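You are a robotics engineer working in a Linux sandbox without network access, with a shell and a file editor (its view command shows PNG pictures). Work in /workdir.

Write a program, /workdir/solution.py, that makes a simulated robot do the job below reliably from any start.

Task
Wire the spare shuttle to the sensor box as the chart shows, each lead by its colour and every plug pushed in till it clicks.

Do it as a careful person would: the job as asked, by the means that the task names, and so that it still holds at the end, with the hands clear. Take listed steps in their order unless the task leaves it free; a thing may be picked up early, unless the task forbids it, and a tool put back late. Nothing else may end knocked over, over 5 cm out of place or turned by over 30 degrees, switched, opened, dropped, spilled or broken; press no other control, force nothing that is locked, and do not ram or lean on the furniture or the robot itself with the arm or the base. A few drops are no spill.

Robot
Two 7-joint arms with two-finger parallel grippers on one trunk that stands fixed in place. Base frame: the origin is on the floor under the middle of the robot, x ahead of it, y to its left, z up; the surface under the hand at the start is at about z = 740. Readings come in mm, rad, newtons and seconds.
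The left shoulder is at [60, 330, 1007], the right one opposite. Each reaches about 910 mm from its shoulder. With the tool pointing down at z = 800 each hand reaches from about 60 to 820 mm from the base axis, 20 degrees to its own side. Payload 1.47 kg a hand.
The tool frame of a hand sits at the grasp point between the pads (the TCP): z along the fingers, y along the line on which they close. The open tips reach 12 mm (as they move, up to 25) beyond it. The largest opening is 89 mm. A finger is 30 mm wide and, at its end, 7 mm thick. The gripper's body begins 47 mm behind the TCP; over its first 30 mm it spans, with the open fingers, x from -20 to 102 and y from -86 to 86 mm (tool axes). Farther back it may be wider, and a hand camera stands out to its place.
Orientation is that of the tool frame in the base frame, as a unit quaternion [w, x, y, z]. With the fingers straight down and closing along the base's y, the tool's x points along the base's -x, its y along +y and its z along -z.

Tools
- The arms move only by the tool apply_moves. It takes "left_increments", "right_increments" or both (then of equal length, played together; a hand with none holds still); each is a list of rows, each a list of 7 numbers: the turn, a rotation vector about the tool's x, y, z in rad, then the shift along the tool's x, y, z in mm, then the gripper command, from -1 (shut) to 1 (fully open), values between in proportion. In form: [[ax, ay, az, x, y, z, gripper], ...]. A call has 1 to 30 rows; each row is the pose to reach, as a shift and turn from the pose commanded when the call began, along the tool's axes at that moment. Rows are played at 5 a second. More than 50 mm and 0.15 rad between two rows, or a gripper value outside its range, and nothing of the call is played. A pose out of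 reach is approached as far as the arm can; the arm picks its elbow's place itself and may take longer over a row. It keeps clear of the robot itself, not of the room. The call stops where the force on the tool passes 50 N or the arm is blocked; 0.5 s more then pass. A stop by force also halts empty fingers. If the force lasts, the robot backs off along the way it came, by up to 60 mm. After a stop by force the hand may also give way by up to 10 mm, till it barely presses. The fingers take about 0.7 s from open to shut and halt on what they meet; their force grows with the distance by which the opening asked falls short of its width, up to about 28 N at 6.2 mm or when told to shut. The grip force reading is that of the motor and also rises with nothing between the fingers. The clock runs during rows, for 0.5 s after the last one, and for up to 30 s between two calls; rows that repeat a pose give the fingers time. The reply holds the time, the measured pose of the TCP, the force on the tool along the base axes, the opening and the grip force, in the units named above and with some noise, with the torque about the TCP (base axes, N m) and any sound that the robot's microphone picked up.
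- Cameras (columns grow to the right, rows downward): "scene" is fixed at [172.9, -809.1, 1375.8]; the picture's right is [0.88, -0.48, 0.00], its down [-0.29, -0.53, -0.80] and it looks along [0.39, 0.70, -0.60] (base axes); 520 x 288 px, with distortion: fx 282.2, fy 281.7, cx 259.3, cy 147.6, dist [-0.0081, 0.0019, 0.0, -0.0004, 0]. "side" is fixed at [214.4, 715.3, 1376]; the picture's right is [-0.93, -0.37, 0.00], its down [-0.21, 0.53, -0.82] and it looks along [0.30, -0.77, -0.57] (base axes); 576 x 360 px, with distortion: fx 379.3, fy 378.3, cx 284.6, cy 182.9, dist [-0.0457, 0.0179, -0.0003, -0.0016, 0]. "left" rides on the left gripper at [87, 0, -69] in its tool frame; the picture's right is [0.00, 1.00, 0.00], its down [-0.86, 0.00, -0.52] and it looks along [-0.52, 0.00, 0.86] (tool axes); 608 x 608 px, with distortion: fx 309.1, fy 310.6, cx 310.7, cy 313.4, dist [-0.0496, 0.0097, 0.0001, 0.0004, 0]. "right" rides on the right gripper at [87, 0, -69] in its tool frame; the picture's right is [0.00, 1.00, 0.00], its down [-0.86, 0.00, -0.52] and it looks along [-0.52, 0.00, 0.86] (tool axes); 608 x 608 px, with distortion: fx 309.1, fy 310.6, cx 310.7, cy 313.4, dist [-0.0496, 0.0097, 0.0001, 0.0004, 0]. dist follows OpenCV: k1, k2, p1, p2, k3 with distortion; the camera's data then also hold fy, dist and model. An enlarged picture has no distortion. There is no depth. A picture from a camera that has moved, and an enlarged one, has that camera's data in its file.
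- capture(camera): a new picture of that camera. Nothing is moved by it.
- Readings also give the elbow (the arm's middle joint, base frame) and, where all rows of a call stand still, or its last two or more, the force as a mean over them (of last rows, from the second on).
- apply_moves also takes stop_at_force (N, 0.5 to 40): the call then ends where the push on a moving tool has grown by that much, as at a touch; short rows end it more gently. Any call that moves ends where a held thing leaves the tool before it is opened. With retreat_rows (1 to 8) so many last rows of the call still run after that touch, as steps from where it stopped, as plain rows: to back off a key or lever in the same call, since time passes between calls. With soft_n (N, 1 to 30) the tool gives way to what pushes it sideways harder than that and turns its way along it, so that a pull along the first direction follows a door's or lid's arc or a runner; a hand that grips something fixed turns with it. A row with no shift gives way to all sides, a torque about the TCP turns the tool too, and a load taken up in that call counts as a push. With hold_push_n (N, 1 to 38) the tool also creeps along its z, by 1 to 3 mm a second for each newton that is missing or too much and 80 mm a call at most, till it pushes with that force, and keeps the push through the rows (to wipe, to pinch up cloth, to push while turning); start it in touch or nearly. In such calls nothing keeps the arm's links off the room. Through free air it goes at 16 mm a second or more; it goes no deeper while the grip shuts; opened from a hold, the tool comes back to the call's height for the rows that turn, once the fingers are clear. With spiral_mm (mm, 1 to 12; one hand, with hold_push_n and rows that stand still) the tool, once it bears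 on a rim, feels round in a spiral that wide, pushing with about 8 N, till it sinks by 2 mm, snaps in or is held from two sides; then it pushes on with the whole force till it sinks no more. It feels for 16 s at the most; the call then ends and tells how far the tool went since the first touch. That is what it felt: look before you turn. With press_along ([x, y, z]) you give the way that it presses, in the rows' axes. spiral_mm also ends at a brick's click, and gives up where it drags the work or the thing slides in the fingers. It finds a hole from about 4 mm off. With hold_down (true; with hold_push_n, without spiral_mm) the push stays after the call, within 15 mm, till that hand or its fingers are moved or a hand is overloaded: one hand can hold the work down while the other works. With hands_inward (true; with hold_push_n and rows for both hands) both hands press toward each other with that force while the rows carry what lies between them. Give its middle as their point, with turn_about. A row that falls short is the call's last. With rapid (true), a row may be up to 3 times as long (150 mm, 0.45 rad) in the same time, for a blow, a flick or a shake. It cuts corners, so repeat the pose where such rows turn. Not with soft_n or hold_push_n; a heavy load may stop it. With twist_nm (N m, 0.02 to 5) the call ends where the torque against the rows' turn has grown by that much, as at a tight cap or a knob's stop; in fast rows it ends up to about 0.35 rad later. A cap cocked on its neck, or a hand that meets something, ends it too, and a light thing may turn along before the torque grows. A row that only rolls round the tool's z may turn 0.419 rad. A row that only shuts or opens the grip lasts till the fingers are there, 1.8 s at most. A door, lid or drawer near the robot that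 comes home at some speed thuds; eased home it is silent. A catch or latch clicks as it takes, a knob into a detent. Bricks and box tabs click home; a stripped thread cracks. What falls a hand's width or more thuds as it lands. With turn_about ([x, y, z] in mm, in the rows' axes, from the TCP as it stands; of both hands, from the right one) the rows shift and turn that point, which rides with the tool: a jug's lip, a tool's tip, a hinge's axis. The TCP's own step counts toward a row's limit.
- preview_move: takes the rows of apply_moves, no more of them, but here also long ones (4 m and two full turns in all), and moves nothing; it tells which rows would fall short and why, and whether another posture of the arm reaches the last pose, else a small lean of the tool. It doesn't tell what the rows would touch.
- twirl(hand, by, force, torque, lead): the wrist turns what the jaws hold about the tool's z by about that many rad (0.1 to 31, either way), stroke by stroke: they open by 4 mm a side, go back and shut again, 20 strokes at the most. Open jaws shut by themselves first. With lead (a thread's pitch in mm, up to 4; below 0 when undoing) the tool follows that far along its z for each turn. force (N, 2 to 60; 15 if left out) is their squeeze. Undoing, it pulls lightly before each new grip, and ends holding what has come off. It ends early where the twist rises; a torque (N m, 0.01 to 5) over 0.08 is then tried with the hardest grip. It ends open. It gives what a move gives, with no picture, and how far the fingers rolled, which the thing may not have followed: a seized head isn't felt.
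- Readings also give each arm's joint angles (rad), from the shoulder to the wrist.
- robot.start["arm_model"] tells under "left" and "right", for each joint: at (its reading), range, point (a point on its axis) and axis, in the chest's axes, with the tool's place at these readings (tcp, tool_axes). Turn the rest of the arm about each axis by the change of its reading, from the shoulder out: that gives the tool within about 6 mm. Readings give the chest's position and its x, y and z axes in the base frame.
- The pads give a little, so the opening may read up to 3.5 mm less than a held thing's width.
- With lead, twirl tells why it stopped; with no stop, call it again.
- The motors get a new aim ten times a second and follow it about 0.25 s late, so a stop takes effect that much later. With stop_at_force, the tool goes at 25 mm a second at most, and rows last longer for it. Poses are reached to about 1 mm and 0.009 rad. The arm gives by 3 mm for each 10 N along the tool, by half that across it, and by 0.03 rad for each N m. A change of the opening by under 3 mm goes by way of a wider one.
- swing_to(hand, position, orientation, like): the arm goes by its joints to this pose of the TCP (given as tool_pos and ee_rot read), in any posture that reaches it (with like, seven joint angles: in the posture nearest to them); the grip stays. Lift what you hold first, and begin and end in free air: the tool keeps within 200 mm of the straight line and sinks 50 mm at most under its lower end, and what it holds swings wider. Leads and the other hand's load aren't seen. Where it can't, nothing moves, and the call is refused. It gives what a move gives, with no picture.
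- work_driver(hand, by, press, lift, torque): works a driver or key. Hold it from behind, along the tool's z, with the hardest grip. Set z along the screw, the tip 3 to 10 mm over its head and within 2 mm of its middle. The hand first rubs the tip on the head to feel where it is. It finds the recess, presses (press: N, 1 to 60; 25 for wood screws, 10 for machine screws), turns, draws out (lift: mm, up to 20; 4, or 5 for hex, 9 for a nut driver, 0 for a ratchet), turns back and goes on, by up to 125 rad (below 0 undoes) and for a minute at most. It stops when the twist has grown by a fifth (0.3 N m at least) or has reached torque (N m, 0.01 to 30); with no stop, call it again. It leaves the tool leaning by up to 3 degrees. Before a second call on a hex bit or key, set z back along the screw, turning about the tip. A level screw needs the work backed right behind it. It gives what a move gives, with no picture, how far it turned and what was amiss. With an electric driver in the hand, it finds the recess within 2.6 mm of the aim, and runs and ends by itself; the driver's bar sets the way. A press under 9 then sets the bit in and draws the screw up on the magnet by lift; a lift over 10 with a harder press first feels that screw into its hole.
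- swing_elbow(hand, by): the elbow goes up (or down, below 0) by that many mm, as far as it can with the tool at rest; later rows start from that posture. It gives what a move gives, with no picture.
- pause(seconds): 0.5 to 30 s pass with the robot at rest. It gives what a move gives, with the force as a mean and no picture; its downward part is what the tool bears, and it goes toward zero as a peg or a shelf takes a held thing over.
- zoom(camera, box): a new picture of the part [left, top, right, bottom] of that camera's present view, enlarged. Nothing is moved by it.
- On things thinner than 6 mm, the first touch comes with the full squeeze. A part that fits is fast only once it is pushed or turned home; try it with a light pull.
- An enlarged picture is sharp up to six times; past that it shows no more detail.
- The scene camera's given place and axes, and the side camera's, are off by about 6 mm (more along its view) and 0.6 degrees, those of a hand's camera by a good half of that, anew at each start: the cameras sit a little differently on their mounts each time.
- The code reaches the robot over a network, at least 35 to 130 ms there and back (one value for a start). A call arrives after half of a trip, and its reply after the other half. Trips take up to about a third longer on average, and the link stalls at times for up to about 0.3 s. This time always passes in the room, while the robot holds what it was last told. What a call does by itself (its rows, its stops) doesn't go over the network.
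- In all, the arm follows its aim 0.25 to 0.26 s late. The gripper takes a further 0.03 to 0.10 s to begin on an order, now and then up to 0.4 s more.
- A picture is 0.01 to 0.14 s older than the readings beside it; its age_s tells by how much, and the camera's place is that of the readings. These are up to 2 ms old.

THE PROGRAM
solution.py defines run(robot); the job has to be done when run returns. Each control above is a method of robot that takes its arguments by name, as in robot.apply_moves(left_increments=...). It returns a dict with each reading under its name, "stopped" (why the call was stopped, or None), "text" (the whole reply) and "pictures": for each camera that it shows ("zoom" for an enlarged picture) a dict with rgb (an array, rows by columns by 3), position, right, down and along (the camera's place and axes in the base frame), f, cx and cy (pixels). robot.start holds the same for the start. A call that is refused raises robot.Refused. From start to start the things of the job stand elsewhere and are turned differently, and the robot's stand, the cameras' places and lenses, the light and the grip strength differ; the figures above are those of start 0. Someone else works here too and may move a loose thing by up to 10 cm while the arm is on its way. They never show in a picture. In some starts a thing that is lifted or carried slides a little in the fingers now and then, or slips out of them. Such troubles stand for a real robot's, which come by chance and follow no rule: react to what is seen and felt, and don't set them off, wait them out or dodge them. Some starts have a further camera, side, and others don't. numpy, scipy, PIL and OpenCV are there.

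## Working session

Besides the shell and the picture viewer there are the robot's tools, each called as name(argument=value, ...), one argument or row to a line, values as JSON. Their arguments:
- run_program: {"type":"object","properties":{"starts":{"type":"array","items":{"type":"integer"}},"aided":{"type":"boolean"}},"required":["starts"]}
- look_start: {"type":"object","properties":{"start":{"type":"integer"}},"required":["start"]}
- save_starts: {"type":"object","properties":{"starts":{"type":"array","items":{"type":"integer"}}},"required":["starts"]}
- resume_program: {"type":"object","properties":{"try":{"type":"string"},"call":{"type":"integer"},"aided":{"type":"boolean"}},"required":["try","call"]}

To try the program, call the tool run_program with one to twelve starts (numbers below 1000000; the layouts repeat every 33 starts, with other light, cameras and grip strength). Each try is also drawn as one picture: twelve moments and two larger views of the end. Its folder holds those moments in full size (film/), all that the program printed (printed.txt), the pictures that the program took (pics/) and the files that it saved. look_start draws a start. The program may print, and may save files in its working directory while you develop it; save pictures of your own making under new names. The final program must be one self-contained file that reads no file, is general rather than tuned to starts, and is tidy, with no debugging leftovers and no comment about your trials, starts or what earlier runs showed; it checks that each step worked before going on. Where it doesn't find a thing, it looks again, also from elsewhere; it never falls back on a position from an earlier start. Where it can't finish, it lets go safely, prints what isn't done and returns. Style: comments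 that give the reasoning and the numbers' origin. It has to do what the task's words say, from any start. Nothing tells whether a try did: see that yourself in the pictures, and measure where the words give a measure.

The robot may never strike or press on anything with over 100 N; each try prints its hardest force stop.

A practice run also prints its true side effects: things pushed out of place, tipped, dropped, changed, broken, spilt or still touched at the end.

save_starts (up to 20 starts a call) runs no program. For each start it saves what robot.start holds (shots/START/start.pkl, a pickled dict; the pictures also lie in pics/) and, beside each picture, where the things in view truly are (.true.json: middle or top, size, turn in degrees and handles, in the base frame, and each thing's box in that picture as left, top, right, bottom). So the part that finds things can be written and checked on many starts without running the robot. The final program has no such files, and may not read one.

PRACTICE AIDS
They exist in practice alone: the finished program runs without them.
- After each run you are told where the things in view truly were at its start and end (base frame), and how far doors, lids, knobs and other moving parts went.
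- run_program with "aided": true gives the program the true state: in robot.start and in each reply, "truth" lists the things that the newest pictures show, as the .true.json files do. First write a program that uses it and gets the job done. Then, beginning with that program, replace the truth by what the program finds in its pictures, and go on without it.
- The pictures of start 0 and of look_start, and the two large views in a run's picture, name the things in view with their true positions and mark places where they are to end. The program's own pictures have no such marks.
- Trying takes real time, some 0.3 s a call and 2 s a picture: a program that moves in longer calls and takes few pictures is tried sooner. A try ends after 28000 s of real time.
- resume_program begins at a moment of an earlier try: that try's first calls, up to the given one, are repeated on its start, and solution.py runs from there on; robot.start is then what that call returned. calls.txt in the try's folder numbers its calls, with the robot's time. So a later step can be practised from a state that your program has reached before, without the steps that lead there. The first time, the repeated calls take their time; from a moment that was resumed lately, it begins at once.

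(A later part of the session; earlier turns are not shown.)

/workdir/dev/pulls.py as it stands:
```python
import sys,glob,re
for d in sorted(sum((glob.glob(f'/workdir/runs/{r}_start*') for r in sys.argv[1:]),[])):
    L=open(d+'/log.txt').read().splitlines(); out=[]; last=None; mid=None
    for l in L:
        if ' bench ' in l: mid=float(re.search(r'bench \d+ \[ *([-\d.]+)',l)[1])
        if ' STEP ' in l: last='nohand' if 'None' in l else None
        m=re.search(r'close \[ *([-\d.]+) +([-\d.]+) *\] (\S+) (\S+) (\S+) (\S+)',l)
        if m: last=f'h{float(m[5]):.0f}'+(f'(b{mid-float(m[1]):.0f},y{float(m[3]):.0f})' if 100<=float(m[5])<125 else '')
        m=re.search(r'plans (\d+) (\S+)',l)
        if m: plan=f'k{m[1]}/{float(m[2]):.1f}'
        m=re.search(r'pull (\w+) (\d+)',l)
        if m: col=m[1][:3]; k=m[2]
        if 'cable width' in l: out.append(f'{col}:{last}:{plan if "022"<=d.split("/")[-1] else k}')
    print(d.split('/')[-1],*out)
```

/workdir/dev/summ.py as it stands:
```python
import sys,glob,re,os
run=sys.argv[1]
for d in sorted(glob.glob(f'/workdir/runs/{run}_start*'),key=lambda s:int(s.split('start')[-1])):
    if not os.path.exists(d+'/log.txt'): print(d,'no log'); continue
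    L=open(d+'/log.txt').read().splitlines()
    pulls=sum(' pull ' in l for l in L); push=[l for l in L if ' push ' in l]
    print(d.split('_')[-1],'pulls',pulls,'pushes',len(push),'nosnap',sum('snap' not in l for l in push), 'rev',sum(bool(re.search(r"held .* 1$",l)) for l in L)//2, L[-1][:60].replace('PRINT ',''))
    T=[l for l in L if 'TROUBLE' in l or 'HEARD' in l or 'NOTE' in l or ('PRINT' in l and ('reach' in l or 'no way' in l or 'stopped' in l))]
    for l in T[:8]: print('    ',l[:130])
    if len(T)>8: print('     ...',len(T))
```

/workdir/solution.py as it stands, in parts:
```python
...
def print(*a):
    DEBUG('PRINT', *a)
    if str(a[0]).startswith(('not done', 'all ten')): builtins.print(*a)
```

View /workdir/dev/g.png

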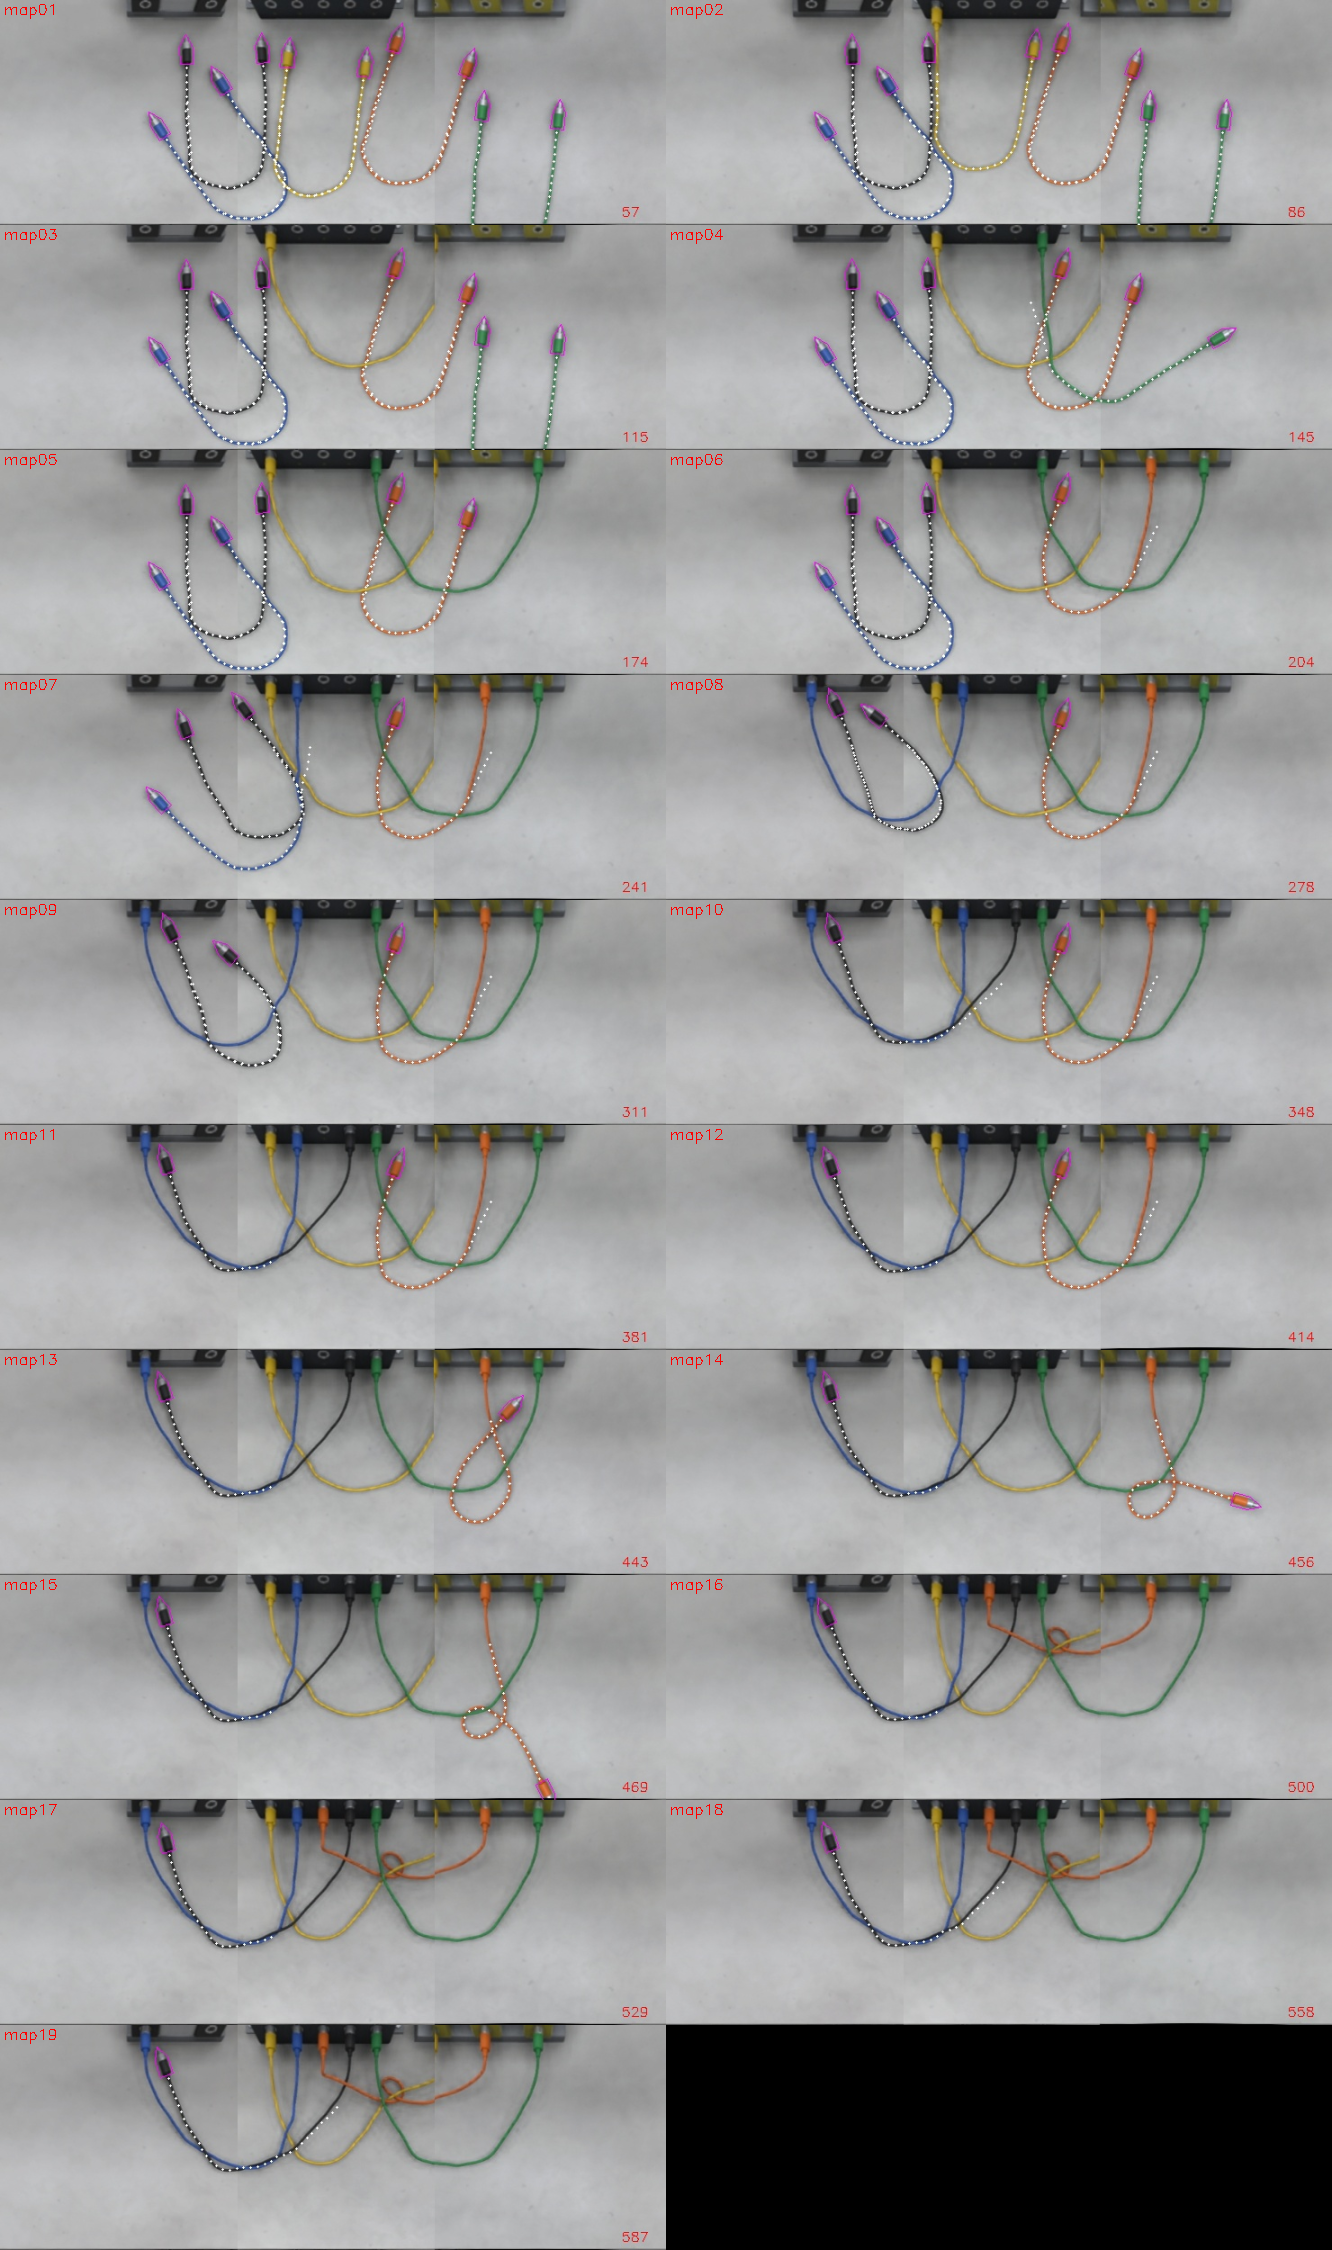

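run_program(
  starts=[59,63,52,61,36,37,39,40,41,43,47,60],
)

```text
start 59: the program ran to its end; ended at 963 s after 552 calls; force stops 0; side effects: none; picture: runs/024_start59/film.png
truly, at the start (base frame, mm): yellow lead middle [411.0, 178.0, 743.0]; yellow plug middle [553.0, 223.0, 747.0], turned -105.0 degrees; yellow plug middle [540.0, 93.0, 747.0], turned -96.0 degrees; blue lead middle [288.0, 350.0, 743.0]; blue plug middle [399.0, 425.0, 747.0], turned -91.0 degrees; blue plug middle [448.0, 300.0, 747.0], turned -88.0 degrees; orange lead middle [397.0, -11.0, 743.0]; orange plug middle [549.0, -7.0, 747.0], turned -113.0 degrees; orange plug middle [498.0, -124.0, 747.0], turned -113.0 degrees; black lead middle [360.0, 335.0, 743.0]; black plug middle [513.0, 328.0, 747.0], turned -113.0 degrees; black plug middle [451.0, 210.0, 748.0], turned -123.0 degrees; green lead middle [418.0, -374.0, 743.0]; green plug middle [517.0, -258.0, 747.0], turned -65.0 degrees; green plug middle [570.0, -374.0, 747.0], turned -65.0 degrees
truly, at the end (base frame, mm): yellow lead middle [447.0, 16.0, 756.0]; yellow plug middle [569.0, 150.0, 780.0], turned -90.0 degrees; yellow plug middle [569.0, -125.0, 780.0], turned -91.0 degrees; blue lead middle [446.0, 232.0, 760.0]; blue plug middle [569.0, 370.0, 780.0], turned -90.0 degrees; blue plug middle [569.0, 110.0, 780.0], turned -90.0 degrees; orange lead middle [446.0, -64.0, 758.0]; orange plug middle [569.0, 70.0, 780.0], turned -90.0 degrees; orange plug middle [570.0, -205.0, 780.0], turned -90.0 degrees; black lead middle [471.0, 123.0, 766.0]; black plug middle [569.0, 270.0, 780.0], turned -89.0 degrees; black plug middle [569.0, 30.0, 780.0], turned -90.0 degrees; green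 lead middle [446.0, -150.0, 758.0]; green plug middle [569.0, -10.0, 780.0], turned -90.0 degrees; green plug middle [570.0, -285.0, 780.0], turned -90.0 degrees
all ten plugs are in

start 63: the program ran to its end; ended at 830 s after 501 calls; force stops 0; side effects: none; picture: runs/024_start63/film.png
truly, at the start (base frame, mm): yellow lead middle [381.0, -78.0, 744.0]; yellow plug middle [519.0, -26.0, 747.0], turned -100.0 degrees; yellow plug middle [516.0, -156.0, 747.0], turned -94.0 degrees; blue lead middle [299.0, 341.0, 743.0]; blue plug middle [448.0, 313.0, 747.0], turned -126.0 degrees; blue plug middle [374.0, 209.0, 747.0], turned -126.0 degrees; orange lead middle [303.0, -75.0, 745.0]; orange plug middle [452.0, -109.0, 748.0], turned -123.0 degrees; orange plug middle [373.0, -207.0, 747.0], turned -129.0 degrees; black lead middle [395.0, -21.0, 743.0]; black plug middle [526.0, 56.0, 747.0], turned -85.0 degrees; black plug middle [539.0, -71.0, 747.0], turned -84.0 degrees; green lead middle [340.0, -325.0, 743.0]; green plug middle [480.0, -267.0, 747.0], turned -92.0 degrees; green plug middle [475.0, -395.0, 747.0], turned -92.0 degrees
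truly, at the end (base frame, mm): yellow lead middle [446.0, -138.0, 757.0]; yellow plug middle [569.0, 0.0, 780.0], turned -90.0 degrees; yellow plug middle [570.0, -275.0, 780.0], turned -90.0 degrees; blue lead middle [444.0, 88.0, 759.0]; blue plug middle [569.0, 220.0, 780.0], turned -90.0 degrees; blue plug middle [569.0, -40.0, 780.0], turned -90.0 degrees; orange lead middle [444.0, -214.0, 761.0]; orange plug middle [568.0, -81.0, 780.0], turned -88.0 degrees; orange plug middle [569.0, -354.0, 780.0], turned -93.0 degrees; black lead middle [441.0, -1.0, 760.0]; black plug middle [569.0, 120.0, 780.0], turned -90.0 degrees; black plug middle [569.0, -120.0, 780.0], turned -90.0 degrees; green lead middle [448.0, -301.0, 757.0]; green plug middle [570.0, -160.0, 780.0], turned -90.0 degrees; green plug middle [570.0, -435.0, 780.0], turned -90.0 degrees
all ten plugs are in

start 52: the program ran to its end; ended at 634 s after 377 calls; force stops 0; side effects: none; picture: runs/024_start52/film.png
truly, at the start (base frame, mm): yellow lead middle [425.0, 35.0, 744.0]; yellow plug middle [570.0, 81.0, 747.0], turned -97.0 degrees; yellow plug middle [554.0, -47.0, 747.0], turned -97.0 degrees; blue lead middle [378.0, 165.0, 743.0]; blue plug middle [452.0, 297.0, 747.0], turned -57.0 degrees; blue plug middle [528.0, 194.0, 747.0], turned -58.0 degrees; orange lead middle [443.0, -116.0, 743.0]; orange plug middle [594.0, -99.0, 747.0], turned -108.0 degrees; orange plug middle [554.0, -220.0, 747.0], turned -108.0 degrees; black lead middle [439.0, 184.0, 744.0]; black plug middle [576.0, 251.0, 747.0], turned -89.0 degrees; black plug middle [578.0, 124.0, 747.0], turned -86.0 degrees; green lead middle [338.0, -291.0, 742.0]; green plug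 middle [483.0, -244.0, 747.0], turned -96.0 degrees; green plug middle [469.0, -370.0, 747.0], turned -96.0 degrees
truly, at the end (base frame, mm): yellow lead middle [496.0, -38.0, 758.0]; yellow plug middle [619.0, 100.0, 780.0], turned -90.0 degrees; yellow plug middle [620.0, -175.0, 780.0], turned -90.0 degrees; blue lead middle [502.0, 165.0, 758.0]; blue plug middle [619.0, 320.0, 780.0], turned -90.0 degrees; blue plug middle [619.0, 60.0, 780.0], turned -90.0 degrees; orange lead middle [499.0, -130.0, 757.0]; orange plug middle [619.0, 20.0, 780.0], turned -90.0 degrees; orange plug middle [620.0, -255.0, 780.0], turned -90.0 degrees; black lead middle [495.0, 120.0, 760.0]; black plug middle [619.0, 220.0, 780.0], turned -90.0 degrees; black plug middle [619.0, -20.0, 780.0], turned -90.0 degrees; green lead middle [504.0, -173.0, 761.0]; green plug middle [620.0, -60.0, 780.0], turned -90.0 degrees; green plug middle [620.0, -335.0, 780.0], turned -90.0 degrees
all ten plugs are in

start 61: the program ran to its end; ended at 628 s after 385 calls; force stops 0; side effects: none; picture: runs/024_start61/film.png
truly, at the start (base frame, mm): yellow lead middle [403.0, 77.0, 744.0]; yellow plug middle [546.0, 128.0, 747.0], turned -93.0 degrees; yellow plug middle [535.0, 1.0, 747.0], turned -97.0 degrees; blue lead middle [446.0, 434.0, 743.0]; blue plug middle [572.0, 520.0, 747.0], turned -81.0 degrees; blue plug middle [593.0, 393.0, 747.0], turned -81.0 degrees; orange lead middle [424.0, 39.0, 743.0]; orange plug middle [580.0, 74.0, 747.0], turned -100.0 degrees; orange plug middle [538.0, -50.0, 747.0], turned -99.0 degrees; black lead middle [369.0, 309.0, 743.0]; black plug middle [521.0, 317.0, 747.0], turned -112.0 degrees; black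 plug middle [473.0, 198.0, 747.0], turned -112.0 degrees; green lead middle [351.0, -317.0, 743.0]; green plug middle [463.0, -214.0, 747.0], turned -72.0 degrees; green plug middle [502.0, -335.0, 747.0], turned -72.0 degrees
truly, at the end (base frame, mm): yellow lead middle [498.0, 1.0, 758.0]; yellow plug middle [619.0, 150.0, 780.0], turned -90.0 degrees; yellow plug middle [620.0, -125.0, 780.0], turned -90.0 degrees; blue lead middle [494.0, 239.0, 759.0]; blue plug middle [619.0, 370.0, 780.0], turned -90.0 degrees; blue plug middle [619.0, 110.0, 780.0], turned -90.0 degrees; orange lead middle [498.0, -55.0, 758.0]; orange plug middle [619.0, 70.0, 780.0], turned -90.0 degrees; orange plug middle [619.0, -205.0, 780.0], turned -90.0 degrees; black lead middle [491.0, 149.0, 757.0]; black plug middle [619.0, 270.0, 779.0], turned -90.0 degrees; black plug middle [619.0, 30.0, 780.0], turned -90.0 degrees; green lead middle [496.0, -145.0, 759.0]; green plug middle [619.0, -10.0, 780.0], turned -90.0 degrees; green plug middle [620.0, -285.0, 780.0], turned -90.0 degrees
all ten plugs are in

start 36: the program ran to its end; ended at 691 s after 403 calls; force stops 0; side effects: none; picture: runs/024_start36/film.png
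truly, at the start (base frame, mm): yellow lead middle [448.0, -61.0, 743.0]; yellow plug middle [598.0, -21.0, 747.0], turned -98.0 degrees; yellow plug middle [568.0, -144.0, 748.0], turned -95.0 degrees; blue lead middle [370.0, 200.0, 743.0]; blue plug middle [468.0, 325.0, 747.0], turned -55.0 degrees; blue plug middle [511.0, 213.0, 747.0], turned -60.0 degrees; orange lead middle [467.0, -177.0, 744.0]; orange plug middle [614.0, -212.0, 747.0], turned -126.0 degrees; orange plug middle [537.0, -315.0, 747.0], turned -128.0 degrees; black lead middle [398.0, 76.0, 743.0]; black plug middle [519.0, 134.0, 747.0], turned -93.0 degrees; black plug middle [551.0, 45.0, 747.0], turned -82.0 degrees; green lead middle [407.0, -462.0, 743.0]; green plug middle [544.0, -395.0, 747.0], turned -89.0 degrees; green plug middle [546.0, -523.0, 747.0], turned -89.0 degrees
truly, at the end (base frame, mm): yellow lead middle [547.0, -139.0, 756.0]; yellow plug middle [669.0, 0.0, 780.0], turned -90.0 degrees; yellow plug middle [669.0, -275.0, 780.0], turned -90.0 degrees; blue lead middle [556.0, 58.0, 760.0]; blue plug middle [669.0, 220.0, 780.0], turned -90.0 degrees; blue plug middle [669.0, -40.0, 780.0], turned -90.0 degrees; orange lead middle [546.0, -216.0, 758.0]; orange plug middle [669.0, -80.0, 780.0], turned -90.0 degrees; orange plug middle [669.0, -355.0, 780.0], turned -90.0 degrees; black lead middle [543.0, 15.0, 759.0]; black plug middle [669.0, 120.0, 780.0], turned -90.0 degrees; black plug middle [669.0, -120.0, 780.0], turned -90.0 degrees; green lead middle [546.0, -296.0, 758.0]; green plug middle [669.0, -160.0, 780.0], turned -90.0 degrees; green plug middle [669.0, -435.0, 780.0], turned -90.0 degrees
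all ten plugs are in

start 37: the program ran to its end; ended at 717 s after 417 calls; force stops 0; side effects: none; picture: runs/024_start37/film.png
truly, at the start (base frame, mm): yellow lead middle [431.0, 258.0, 743.0]; yellow plug middle [581.0, 283.0, 747.0], turned -105.0 degrees; yellow plug middle [547.0, 159.0, 747.0], turned -105.0 degrees; blue lead middle [339.0, 435.0, 743.0]; blue plug middle [487.0, 406.0, 747.0], turned -126.0 degrees; blue plug middle [413.0, 301.0, 748.0], turned -126.0 degrees; orange lead middle [379.0, 25.0, 743.0]; orange plug middle [529.0, 2.0, 747.0], turned -124.0 degrees; orange plug middle [459.0, -104.0, 747.0], turned -124.0 degrees; black lead middle [372.0, 264.0, 744.0]; black plug middle [510.0, 239.0, 747.0], turned -121.0 degrees; black plug middle [444.0, 129.0, 747.0], turned -121.0 degrees; green lead middle [341.0, -230.0, 742.0]; green plug middle [485.0, -184.0, 747.0], turned -97.0 degrees; green plug middle [470.0, -310.0, 747.0], turned -97.0 degrees
truly, at the end (base frame, mm): yellow lead middle [496.0, 63.0, 758.0]; yellow plug middle [619.0, 200.0, 780.0], turned -90.0 degrees; yellow plug middle [619.0, -75.0, 780.0], turned -90.0 degrees; blue lead middle [494.0, 291.0, 758.0]; blue plug middle [619.0, 420.0, 780.0], turned -90.0 degrees; blue plug middle [619.0, 160.0, 780.0], turned -90.0 degrees; orange lead middle [496.0, -21.0, 757.0]; orange plug middle [619.0, 120.0, 780.0], turned -90.0 degrees; orange plug middle [619.0, -155.0, 779.0], turned -89.0 degrees; black lead middle [494.0, 207.0, 759.0]; black plug middle [619.0, 320.0, 780.0], turned -89.0 degrees; black plug middle [619.0, 80.0, 780.0], turned -90.0 degrees; green lead middle [496.0, -96.0, 760.0]; green plug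 middle [619.0, 40.0, 780.0], turned -90.0 degrees; green plug middle [620.0, -235.0, 780.0], turned -90.0 degrees
all ten plugs are in

start 39: the program ran to its end; ended at 785 s after 483 calls; force stops 0; side effects: none; picture: runs/024_start39/film.png
truly, at the start (base frame, mm): yellow lead middle [431.0, 32.0, 743.0]; yellow plug middle [554.0, 122.0, 747.0], turned -79.0 degrees; yellow plug middle [579.0, -4.0, 747.0], turned -79.0 degrees; blue lead middle [405.0, 402.0, 743.0]; blue plug middle [555.0, 384.0, 747.0], turned -122.0 degrees; blue plug middle [488.0, 275.0, 747.0], turned -122.0 degrees; orange lead middle [356.0, -61.0, 744.0]; orange plug middle [475.0, 34.0, 747.0], turned -74.0 degrees; orange plug middle [504.0, -89.0, 747.0], turned -76.0 degrees; black lead middle [350.0, 195.0, 743.0]; black plug middle [501.0, 210.0, 747.0], turned -109.0 degrees; black plug middle [459.0, 89.0, 747.0], turned -109.0 degrees; green lead middle [314.0, -223.0, 741.0]; green plug middle [465.0, -204.0, 747.0], turned -107.0 degrees; green plug middle [427.0, -325.0, 747.0], turned -107.0 degrees
truly, at the end (base frame, mm): yellow lead middle [499.0, 7.0, 758.0]; yellow plug middle [619.0, 150.0, 780.0], turned -90.0 degrees; yellow plug middle [620.0, -125.0, 780.0], turned -90.0 degrees; blue lead middle [494.0, 238.0, 758.0]; blue plug middle [619.0, 370.0, 780.0], turned -90.0 degrees; blue plug middle [619.0, 110.0, 780.0], turned -90.0 degrees; orange lead middle [496.0, -76.0, 760.0]; orange plug middle [619.0, 70.0, 780.0], turned -90.0 degrees; orange plug middle [619.0, -204.0, 780.0], turned -91.0 degrees; black lead middle [491.0, 149.0, 757.0]; black plug middle [619.0, 270.0, 780.0], turned -90.0 degrees; black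 plug middle [619.0, 30.0, 780.0], turned -90.0 degrees; green lead middle [496.0, -148.0, 759.0]; green plug middle [619.0, -10.0, 780.0], turned -89.0 degrees; green plug middle [620.0, -285.0, 780.0], turned -90.0 degrees
all ten plugs are in

start 40: the program ran to its end; ended at 622 s after 353 calls; force stops 0; side effects: none; picture: runs/024_start40/film.png
truly, at the start (base frame, mm): yellow lead middle [318.0, 139.0, 743.0]; yellow plug middle [469.0, 129.0, 747.0], turned -119.0 degrees; yellow plug middle [408.0, 17.0, 747.0], turned -119.0 degrees; blue lead middle [326.0, 370.0, 743.0]; blue plug middle [418.0, 491.0, 747.0], turned -62.0 degrees; blue plug middle [478.0, 379.0, 747.0], turned -62.0 degrees; orange lead middle [299.0, -101.0, 743.0]; orange plug middle [440.0, -45.0, 747.0], turned -93.0 degrees; orange plug middle [433.0, -173.0, 747.0], turned -93.0 degrees; black lead middle [295.0, 216.0, 744.0]; black plug middle [447.0, 218.0, 747.0], turned -114.0 degrees; black plug middle [396.0, 102.0, 747.0], turned -114.0 degrees; green lead middle [300.0, -256.0, 743.0]; green plug middle [452.0, -244.0, 747.0], turned -110.0 degrees; green plug middle [407.0, -364.0, 747.0], turned -110.0 degrees; wiring chart middle [761.0, 12.0, 899.0], turned -90.0 degrees
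truly, at the end (base frame, mm): yellow lead middle [396.0, 12.0, 758.0]; yellow plug middle [519.0, 150.0, 780.0], turned -90.0 degrees; yellow plug middle [520.0, -125.0, 780.0], turned -90.0 degrees; blue lead middle [394.0, 238.0, 758.0]; blue plug middle [519.0, 370.0, 779.0], turned -90.0 degrees; blue plug middle [519.0, 110.0, 780.0], turned -90.0 degrees; orange lead middle [396.0, -69.0, 758.0]; orange plug middle [519.0, 70.0, 780.0], turned -90.0 degrees; orange plug middle [520.0, -205.0, 780.0], turned -90.0 degrees; black lead middle [391.0, 149.0, 757.0]; black plug middle [519.0, 270.0, 780.0], turned -90.0 degrees; black plug middle [519.0, 30.0, 780.0], turned -90.0 degrees; green lead middle [396.0, -145.0, 759.0]; green plug middle [519.0, -10.0, 780.0], turned -90.0 degrees; green plug middle [520.0, -285.0, 780.0], turned -90.0 degrees
all ten plugs are in

start 41: the program ran to its end; ended at 689 s after 408 calls; force stops 0; side effects: none; picture: runs/024_start41/film.png
truly, at the start (base frame, mm): yellow lead middle [325.0, -78.0, 743.0]; yellow plug middle [459.0, -6.0, 747.0], turned -86.0 degrees; yellow plug middle [467.0, -133.0, 747.0], turned -86.0 degrees; blue lead middle [323.0, 159.0, 744.0]; blue plug middle [467.0, 197.0, 747.0], turned -101.0 degrees; blue plug middle [451.0, 70.0, 747.0], turned -102.0 degrees; orange lead middle [332.0, -274.0, 743.0]; orange plug middle [453.0, -181.0, 747.0], turned -77.0 degrees; orange plug middle [481.0, -306.0, 747.0], turned -77.0 degrees; black lead middle [384.0, 92.0, 743.0]; black plug middle [521.0, 157.0, 747.0], turned -89.0 degrees; black plug middle [523.0, 29.0, 747.0], turned -89.0 degrees; green lead middle [369.0, -428.0, 743.0]; green plug middle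 [510.0, -370.0, 747.0], turned -92.0 degrees; green plug middle [505.0, -498.0, 747.0], turned -92.0 degrees; wiring chart middle [788.0, -177.0, 899.0], turned -83.0 degrees
truly, at the end (base frame, mm): yellow lead middle [447.0, -136.0, 757.0]; yellow plug middle [569.0, 0.0, 780.0], turned -90.0 degrees; yellow plug middle [570.0, -275.0, 780.0], turned -90.0 degrees; blue lead middle [444.0, 87.0, 758.0]; blue plug middle [569.0, 220.0, 780.0], turned -90.0 degrees; blue plug middle [569.0, -40.0, 780.0], turned -90.0 degrees; orange lead middle [446.0, -218.0, 757.0]; orange plug middle [569.0, -80.0, 780.0], turned -90.0 degrees; orange plug middle [570.0, -355.0, 780.0], turned -90.0 degrees; black lead middle [441.0, 0.0, 760.0]; black plug middle [569.0, 120.0, 780.0], turned -90.0 degrees; black plug middle [569.0, -120.0, 780.0], turned -90.0 degrees; green lead middle [446.0, -295.0, 758.0]; green plug middle [570.0, -160.0, 780.0], turned -90.0 degrees; green plug middle [570.0, -435.0, 780.0], turned -90.0 degrees
all ten plugs are in

start 43: the program ran to its end; ended at 690 s after 406 calls; force stops 0; side effects: none; picture: runs/024_start43/film.png
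truly, at the start (base frame, mm): yellow lead middle [386.0, 49.0, 743.0]; yellow plug middle [518.0, 124.0, 747.0], turned -85.0 degrees; yellow plug middle [529.0, -4.0, 747.0], turned -85.0 degrees; blue lead middle [493.0, 509.0, 743.0]; blue plug middle [645.0, 505.0, 747.0], turned -116.0 degrees; blue plug middle [588.0, 390.0, 747.0], turned -116.0 degrees; orange lead middle [410.0, -118.0, 743.0]; orange plug middle [548.0, -54.0, 747.0], turned -90.0 degrees; orange plug middle [548.0, -182.0, 747.0], turned -90.0 degrees; black lead middle [370.0, 238.0, 743.0]; black plug middle [514.0, 287.0, 747.0], turned -96.0 degrees; black plug middle [500.0, 160.0, 747.0], turned -96.0 degrees; green lead middle [395.0, -289.0, 743.0]; green plug middle [530.0, -218.0, 747.0], turned -87.0 degrees; green plug middle [536.0, -346.0, 747.0], turned -87.0 degrees
truly, at the end (base frame, mm): yellow lead middle [496.0, 16.0, 758.0]; yellow plug middle [619.0, 150.0, 780.0], turned -90.0 degrees; yellow plug middle [620.0, -125.0, 780.0], turned -90.0 degrees; blue lead middle [494.0, 238.0, 758.0]; blue plug middle [619.0, 370.0, 780.0], turned -90.0 degrees; blue plug middle [619.0, 110.0, 780.0], turned -90.0 degrees; orange lead middle [501.0, -88.0, 759.0]; orange plug middle [619.0, 70.0, 780.0], turned -89.0 degrees; orange plug middle [620.0, -205.0, 780.0], turned -90.0 degrees; black lead middle [491.0, 148.0, 757.0]; black plug middle [619.0, 270.0, 780.0], turned -90.0 degrees; black plug middle [619.0, 30.0, 780.0], turned -90.0 degrees; green lead middle [500.0, -128.0, 760.0]; green plug middle [619.0, -10.0, 779.0], turned -89.0 degrees; green plug middle [620.0, -285.0, 780.0], turned -90.0 degrees
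all ten plugs are in

start 47: the program ran to its end; ended at 662 s after 406 calls; force stops 0; side effects: none; picture: runs/024_start47/film.png
truly, at the start (base frame, mm): yellow lead middle [442.0, -38.0, 744.0]; yellow plug middle [582.0, 22.0, 747.0], turned -92.0 degrees; yellow plug middle [578.0, -107.0, 747.0], turned -92.0 degrees; blue lead middle [447.0, 202.0, 744.0]; blue plug middle [584.0, 268.0, 747.0], turned -89.0 degrees; blue plug middle [586.0, 140.0, 747.0], turned -89.0 degrees; orange lead middle [403.0, -94.0, 743.0]; orange plug middle [552.0, -61.0, 747.0], turned -102.0 degrees; orange plug middle [525.0, -186.0, 747.0], turned -102.0 degrees; black lead middle [355.0, 90.0, 743.0]; black plug middle [472.0, 187.0, 747.0], turned -75.0 degrees; black plug middle [505.0, 64.0, 747.0], turned -75.0 degrees; green lead middle [454.0, -316.0, 743.0]; green plug middle [594.0, -258.0, 747.0], turned -92.0 degrees; green plug middle [589.0, -386.0, 747.0], turned -92.0 degrees
truly, at the end (base frame, mm): yellow lead middle [496.0, -89.0, 756.0]; yellow plug middle [619.0, 50.0, 779.0], turned -90.0 degrees; yellow plug middle [619.0, -224.0, 779.0], turned -92.0 degrees; blue lead middle [494.0, 141.0, 758.0]; blue plug middle [619.0, 270.0, 780.0], turned -90.0 degrees; blue plug middle [619.0, 10.0, 780.0], turned -90.0 degrees; orange lead middle [496.0, -165.0, 759.0]; orange plug middle [619.0, -30.0, 780.0], turned -90.0 degrees; orange plug middle [620.0, -305.0, 780.0], turned -90.0 degrees; black lead middle [491.0, 47.0, 758.0]; black plug middle [619.0, 170.0, 780.0], turned -89.0 degrees; black plug middle [619.0, -70.0, 780.0], turned -90.0 degrees; green lead middle [496.0, -249.0, 759.0]; green plug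 middle [620.0, -110.0, 780.0], turned -90.0 degrees; green plug middle [620.0, -385.0, 780.0], turned -90.0 degrees
all ten plugs are in

start 60: the program ran to its end; ended at 738 s after 429 calls; force stops 0; side effects: none; picture: runs/024_start60/film.png
truly, at the start (base frame, mm): yellow lead middle [462.0, -125.0, 743.0]; yellow plug middle [613.0, -108.0, 747.0], turned -108.0 degrees; yellow plug middle [572.0, -229.0, 747.0], turned -108.0 degrees; blue lead middle [479.0, 94.0, 743.0]; blue plug middle [556.0, 223.0, 747.0], turned -58.0 degrees; blue plug middle [635.0, 111.0, 747.0], turned -60.0 degrees; orange lead middle [510.0, -179.0, 744.0]; orange plug middle [655.0, -184.0, 747.0], turned -112.0 degrees; orange plug middle [608.0, -303.0, 747.0], turned -112.0 degrees; black lead middle [489.0, 106.0, 746.0]; black plug middle [633.0, 164.0, 747.0], turned -88.0 degrees; black plug middle [621.0, 33.0, 747.0], turned -93.0 degrees; green lead middle [353.0, -355.0, 739.0]; green plug middle [460.0, -247.0, 747.0], turned -70.0 degrees; green plug middle [504.0, -366.0, 747.0], turned -70.0 degrees
truly, at the end (base frame, mm): yellow lead middle [547.0, -136.0, 756.0]; yellow plug middle [669.0, 0.0, 780.0], turned -90.0 degrees; yellow plug middle [670.0, -275.0, 780.0], turned -90.0 degrees; blue lead middle [546.0, 77.0, 758.0]; blue plug middle [669.0, 220.0, 780.0], turned -90.0 degrees; blue plug middle [669.0, -40.0, 780.0], turned -90.0 degrees; orange lead middle [547.0, -210.0, 758.0]; orange plug middle [669.0, -80.0, 780.0], turned -90.0 degrees; orange plug middle [670.0, -355.0, 780.0], turned -90.0 degrees; black lead middle [545.0, 20.0, 761.0]; black plug middle [669.0, 120.0, 780.0], turned -90.0 degrees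; black plug middle [670.0, -120.0, 780.0], turned -90.0 degrees; green lead middle [546.0, -295.0, 759.0]; green plug middle [670.0, -160.0, 780.0], turned -90.0 degrees; green plug middle [670.0, -435.0, 780.0], turned -90.0 degrees
all ten plugs are in
```

```bash
cd /workdir && cp solution.py dev/sol_024.py && rm -rf dev/src_024 && cp -r src dev/src_024 && python3 dev/summ.py 024 | cut -c1-130; python3 dev/pulls.py 024; grep -h ' push ' runs/024_*/log.txt | sed 's/.*\[ *\(.*\)\].*/\1/' | python3 -c "
import sys,numpy as np
a=np.array([[float(x) for x in l.split()] for l in sys.stdin]);print(len(a),a.mean(0),a.std(0),a.min(0),a.max(0))"
```

```text
start36 pulls 2 pushes 10 nosnap 0 rev 0 [403 t691] all ten plugs are in
start37 pulls 5 pushes 10 nosnap 0 rev 0 [417 t717] all ten plugs are in
start39 pulls 3 pushes 11 nosnap 0 rev 0 [483 t785] all ten plugs are in
     [241 t385] NOTE let_go stopped [ 450.7 -120.1  884. ]
     [244 t388] HEARD pop
     [252 t398] NOTE socket 3 True True 1
start40 pulls 0 pushes 10 nosnap 0 rev 0 [353 t622] all ten plugs are in
start41 pulls 2 pushes 10 nosnap 0 rev 0 [408 t689] all ten plugs are in
start43 pulls 2 pushes 10 nosnap 0 rev 0 [406 t690] all ten plugs are in
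start47 pulls 2 pushes 10 nosnap 0 rev 0 [406 t662] all ten plugs are in
start52 pulls 1 pushes 10 nosnap 0 rev 0 [377 t634] all ten plugs are in
start59 pulls 7 pushes 10 nosnap 0 rev 0 [552 t963] all ten plugs are in
start60 pulls 3 pushes 10 nosnap 0 rev 0 [429 t738] all ten plugs are in
start61 pulls 1 pushes 10 nosnap 0 rev 0 [385 t628] all ten plugs are in
start63 pulls 4 pushes 10 nosnap 0 rev 0 [501 t830] all ten plugs are in
     [393 t641] TROUBLE the lead was held back or left the fingers on its way
     [395 t648] NOTE let_go stopped [ 392.  -189.2  870.6]
024_start36 blu:nohand:k4/0.3 bla:h37:k4/0.3
024_start37 bla:h239:k35/5.6
024_start39 yel:h695:k20/3.9 ora:h100(b26,y-4):k5/0.7 blu:h100(b35,y31):k4/0.3
024_start40
024_start41 gre:h174:k4/0.3 bla:h71:k5/0.4
024_start43 gre:h100(b52,y-53):k4/0.4 blu:nohand:k4/0.4
024_start47 yel:h100(b30,y23):k5/0.4 blu:h100(b36,y26):k4/0.3
024_start52 bla:h100(b40,y60):k4/0.5
024_start59 ora:h250:k12/0.7 ora:h17:k8/0.6 gre:h17:k4/0.4 gre:h100(b26,y-24):k10/0.7 gre:h100(b33,y-40):k4/0.7 ora:h16:k4/0.6 bla:h161:k8/0.8
024_start60 gre:h233:k10/0.7 blu:nohand:k4/0.3 bla:h69:k34/1.4
024_start61 yel:h54:k4/0.4
024_start63 bla:h813:k7/1.3 bla:h285:k24/2.1 gre:h245:k4/1.1 gre:h238:k4/1.2
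121 [10.56694215  0.08842975 -0.18264463] [0.5527375  0.60701003 0.40013999] [ 8.7 -1.3 -1.5] [12.   1.1  0.7]
```

```bash
cd /workdir && ls && wc -l src/*.py dev/hooks.py && cat mk.sh && ls runs | tail -15
```

```text
__pycache__
dev
keep
mk.sh
pics
runs
shots
solution.py
src
start0
  378 src/a_geom.py
  115 src/b_bench.py
   69 src/bb_chart.py
  138 src/c_see.py
   28 src/cc_held.py
  226 src/d_plan.py
  439 src/e_job.py
   43 dev/hooks.py
 1436 total
cd /workdir; cat src/*.py dev/hooks.py > solution.py; python3 -m pyflakes solution.py 2>/dev/null | head; python3 -m py_compile solution.py
023_start30
023_start31
023_start32
024_start36
024_start37
024_start39
024_start40
024_start41
024_start43
024_start47
024_start52
024_start59
024_start60
024_start61
024_start63
```

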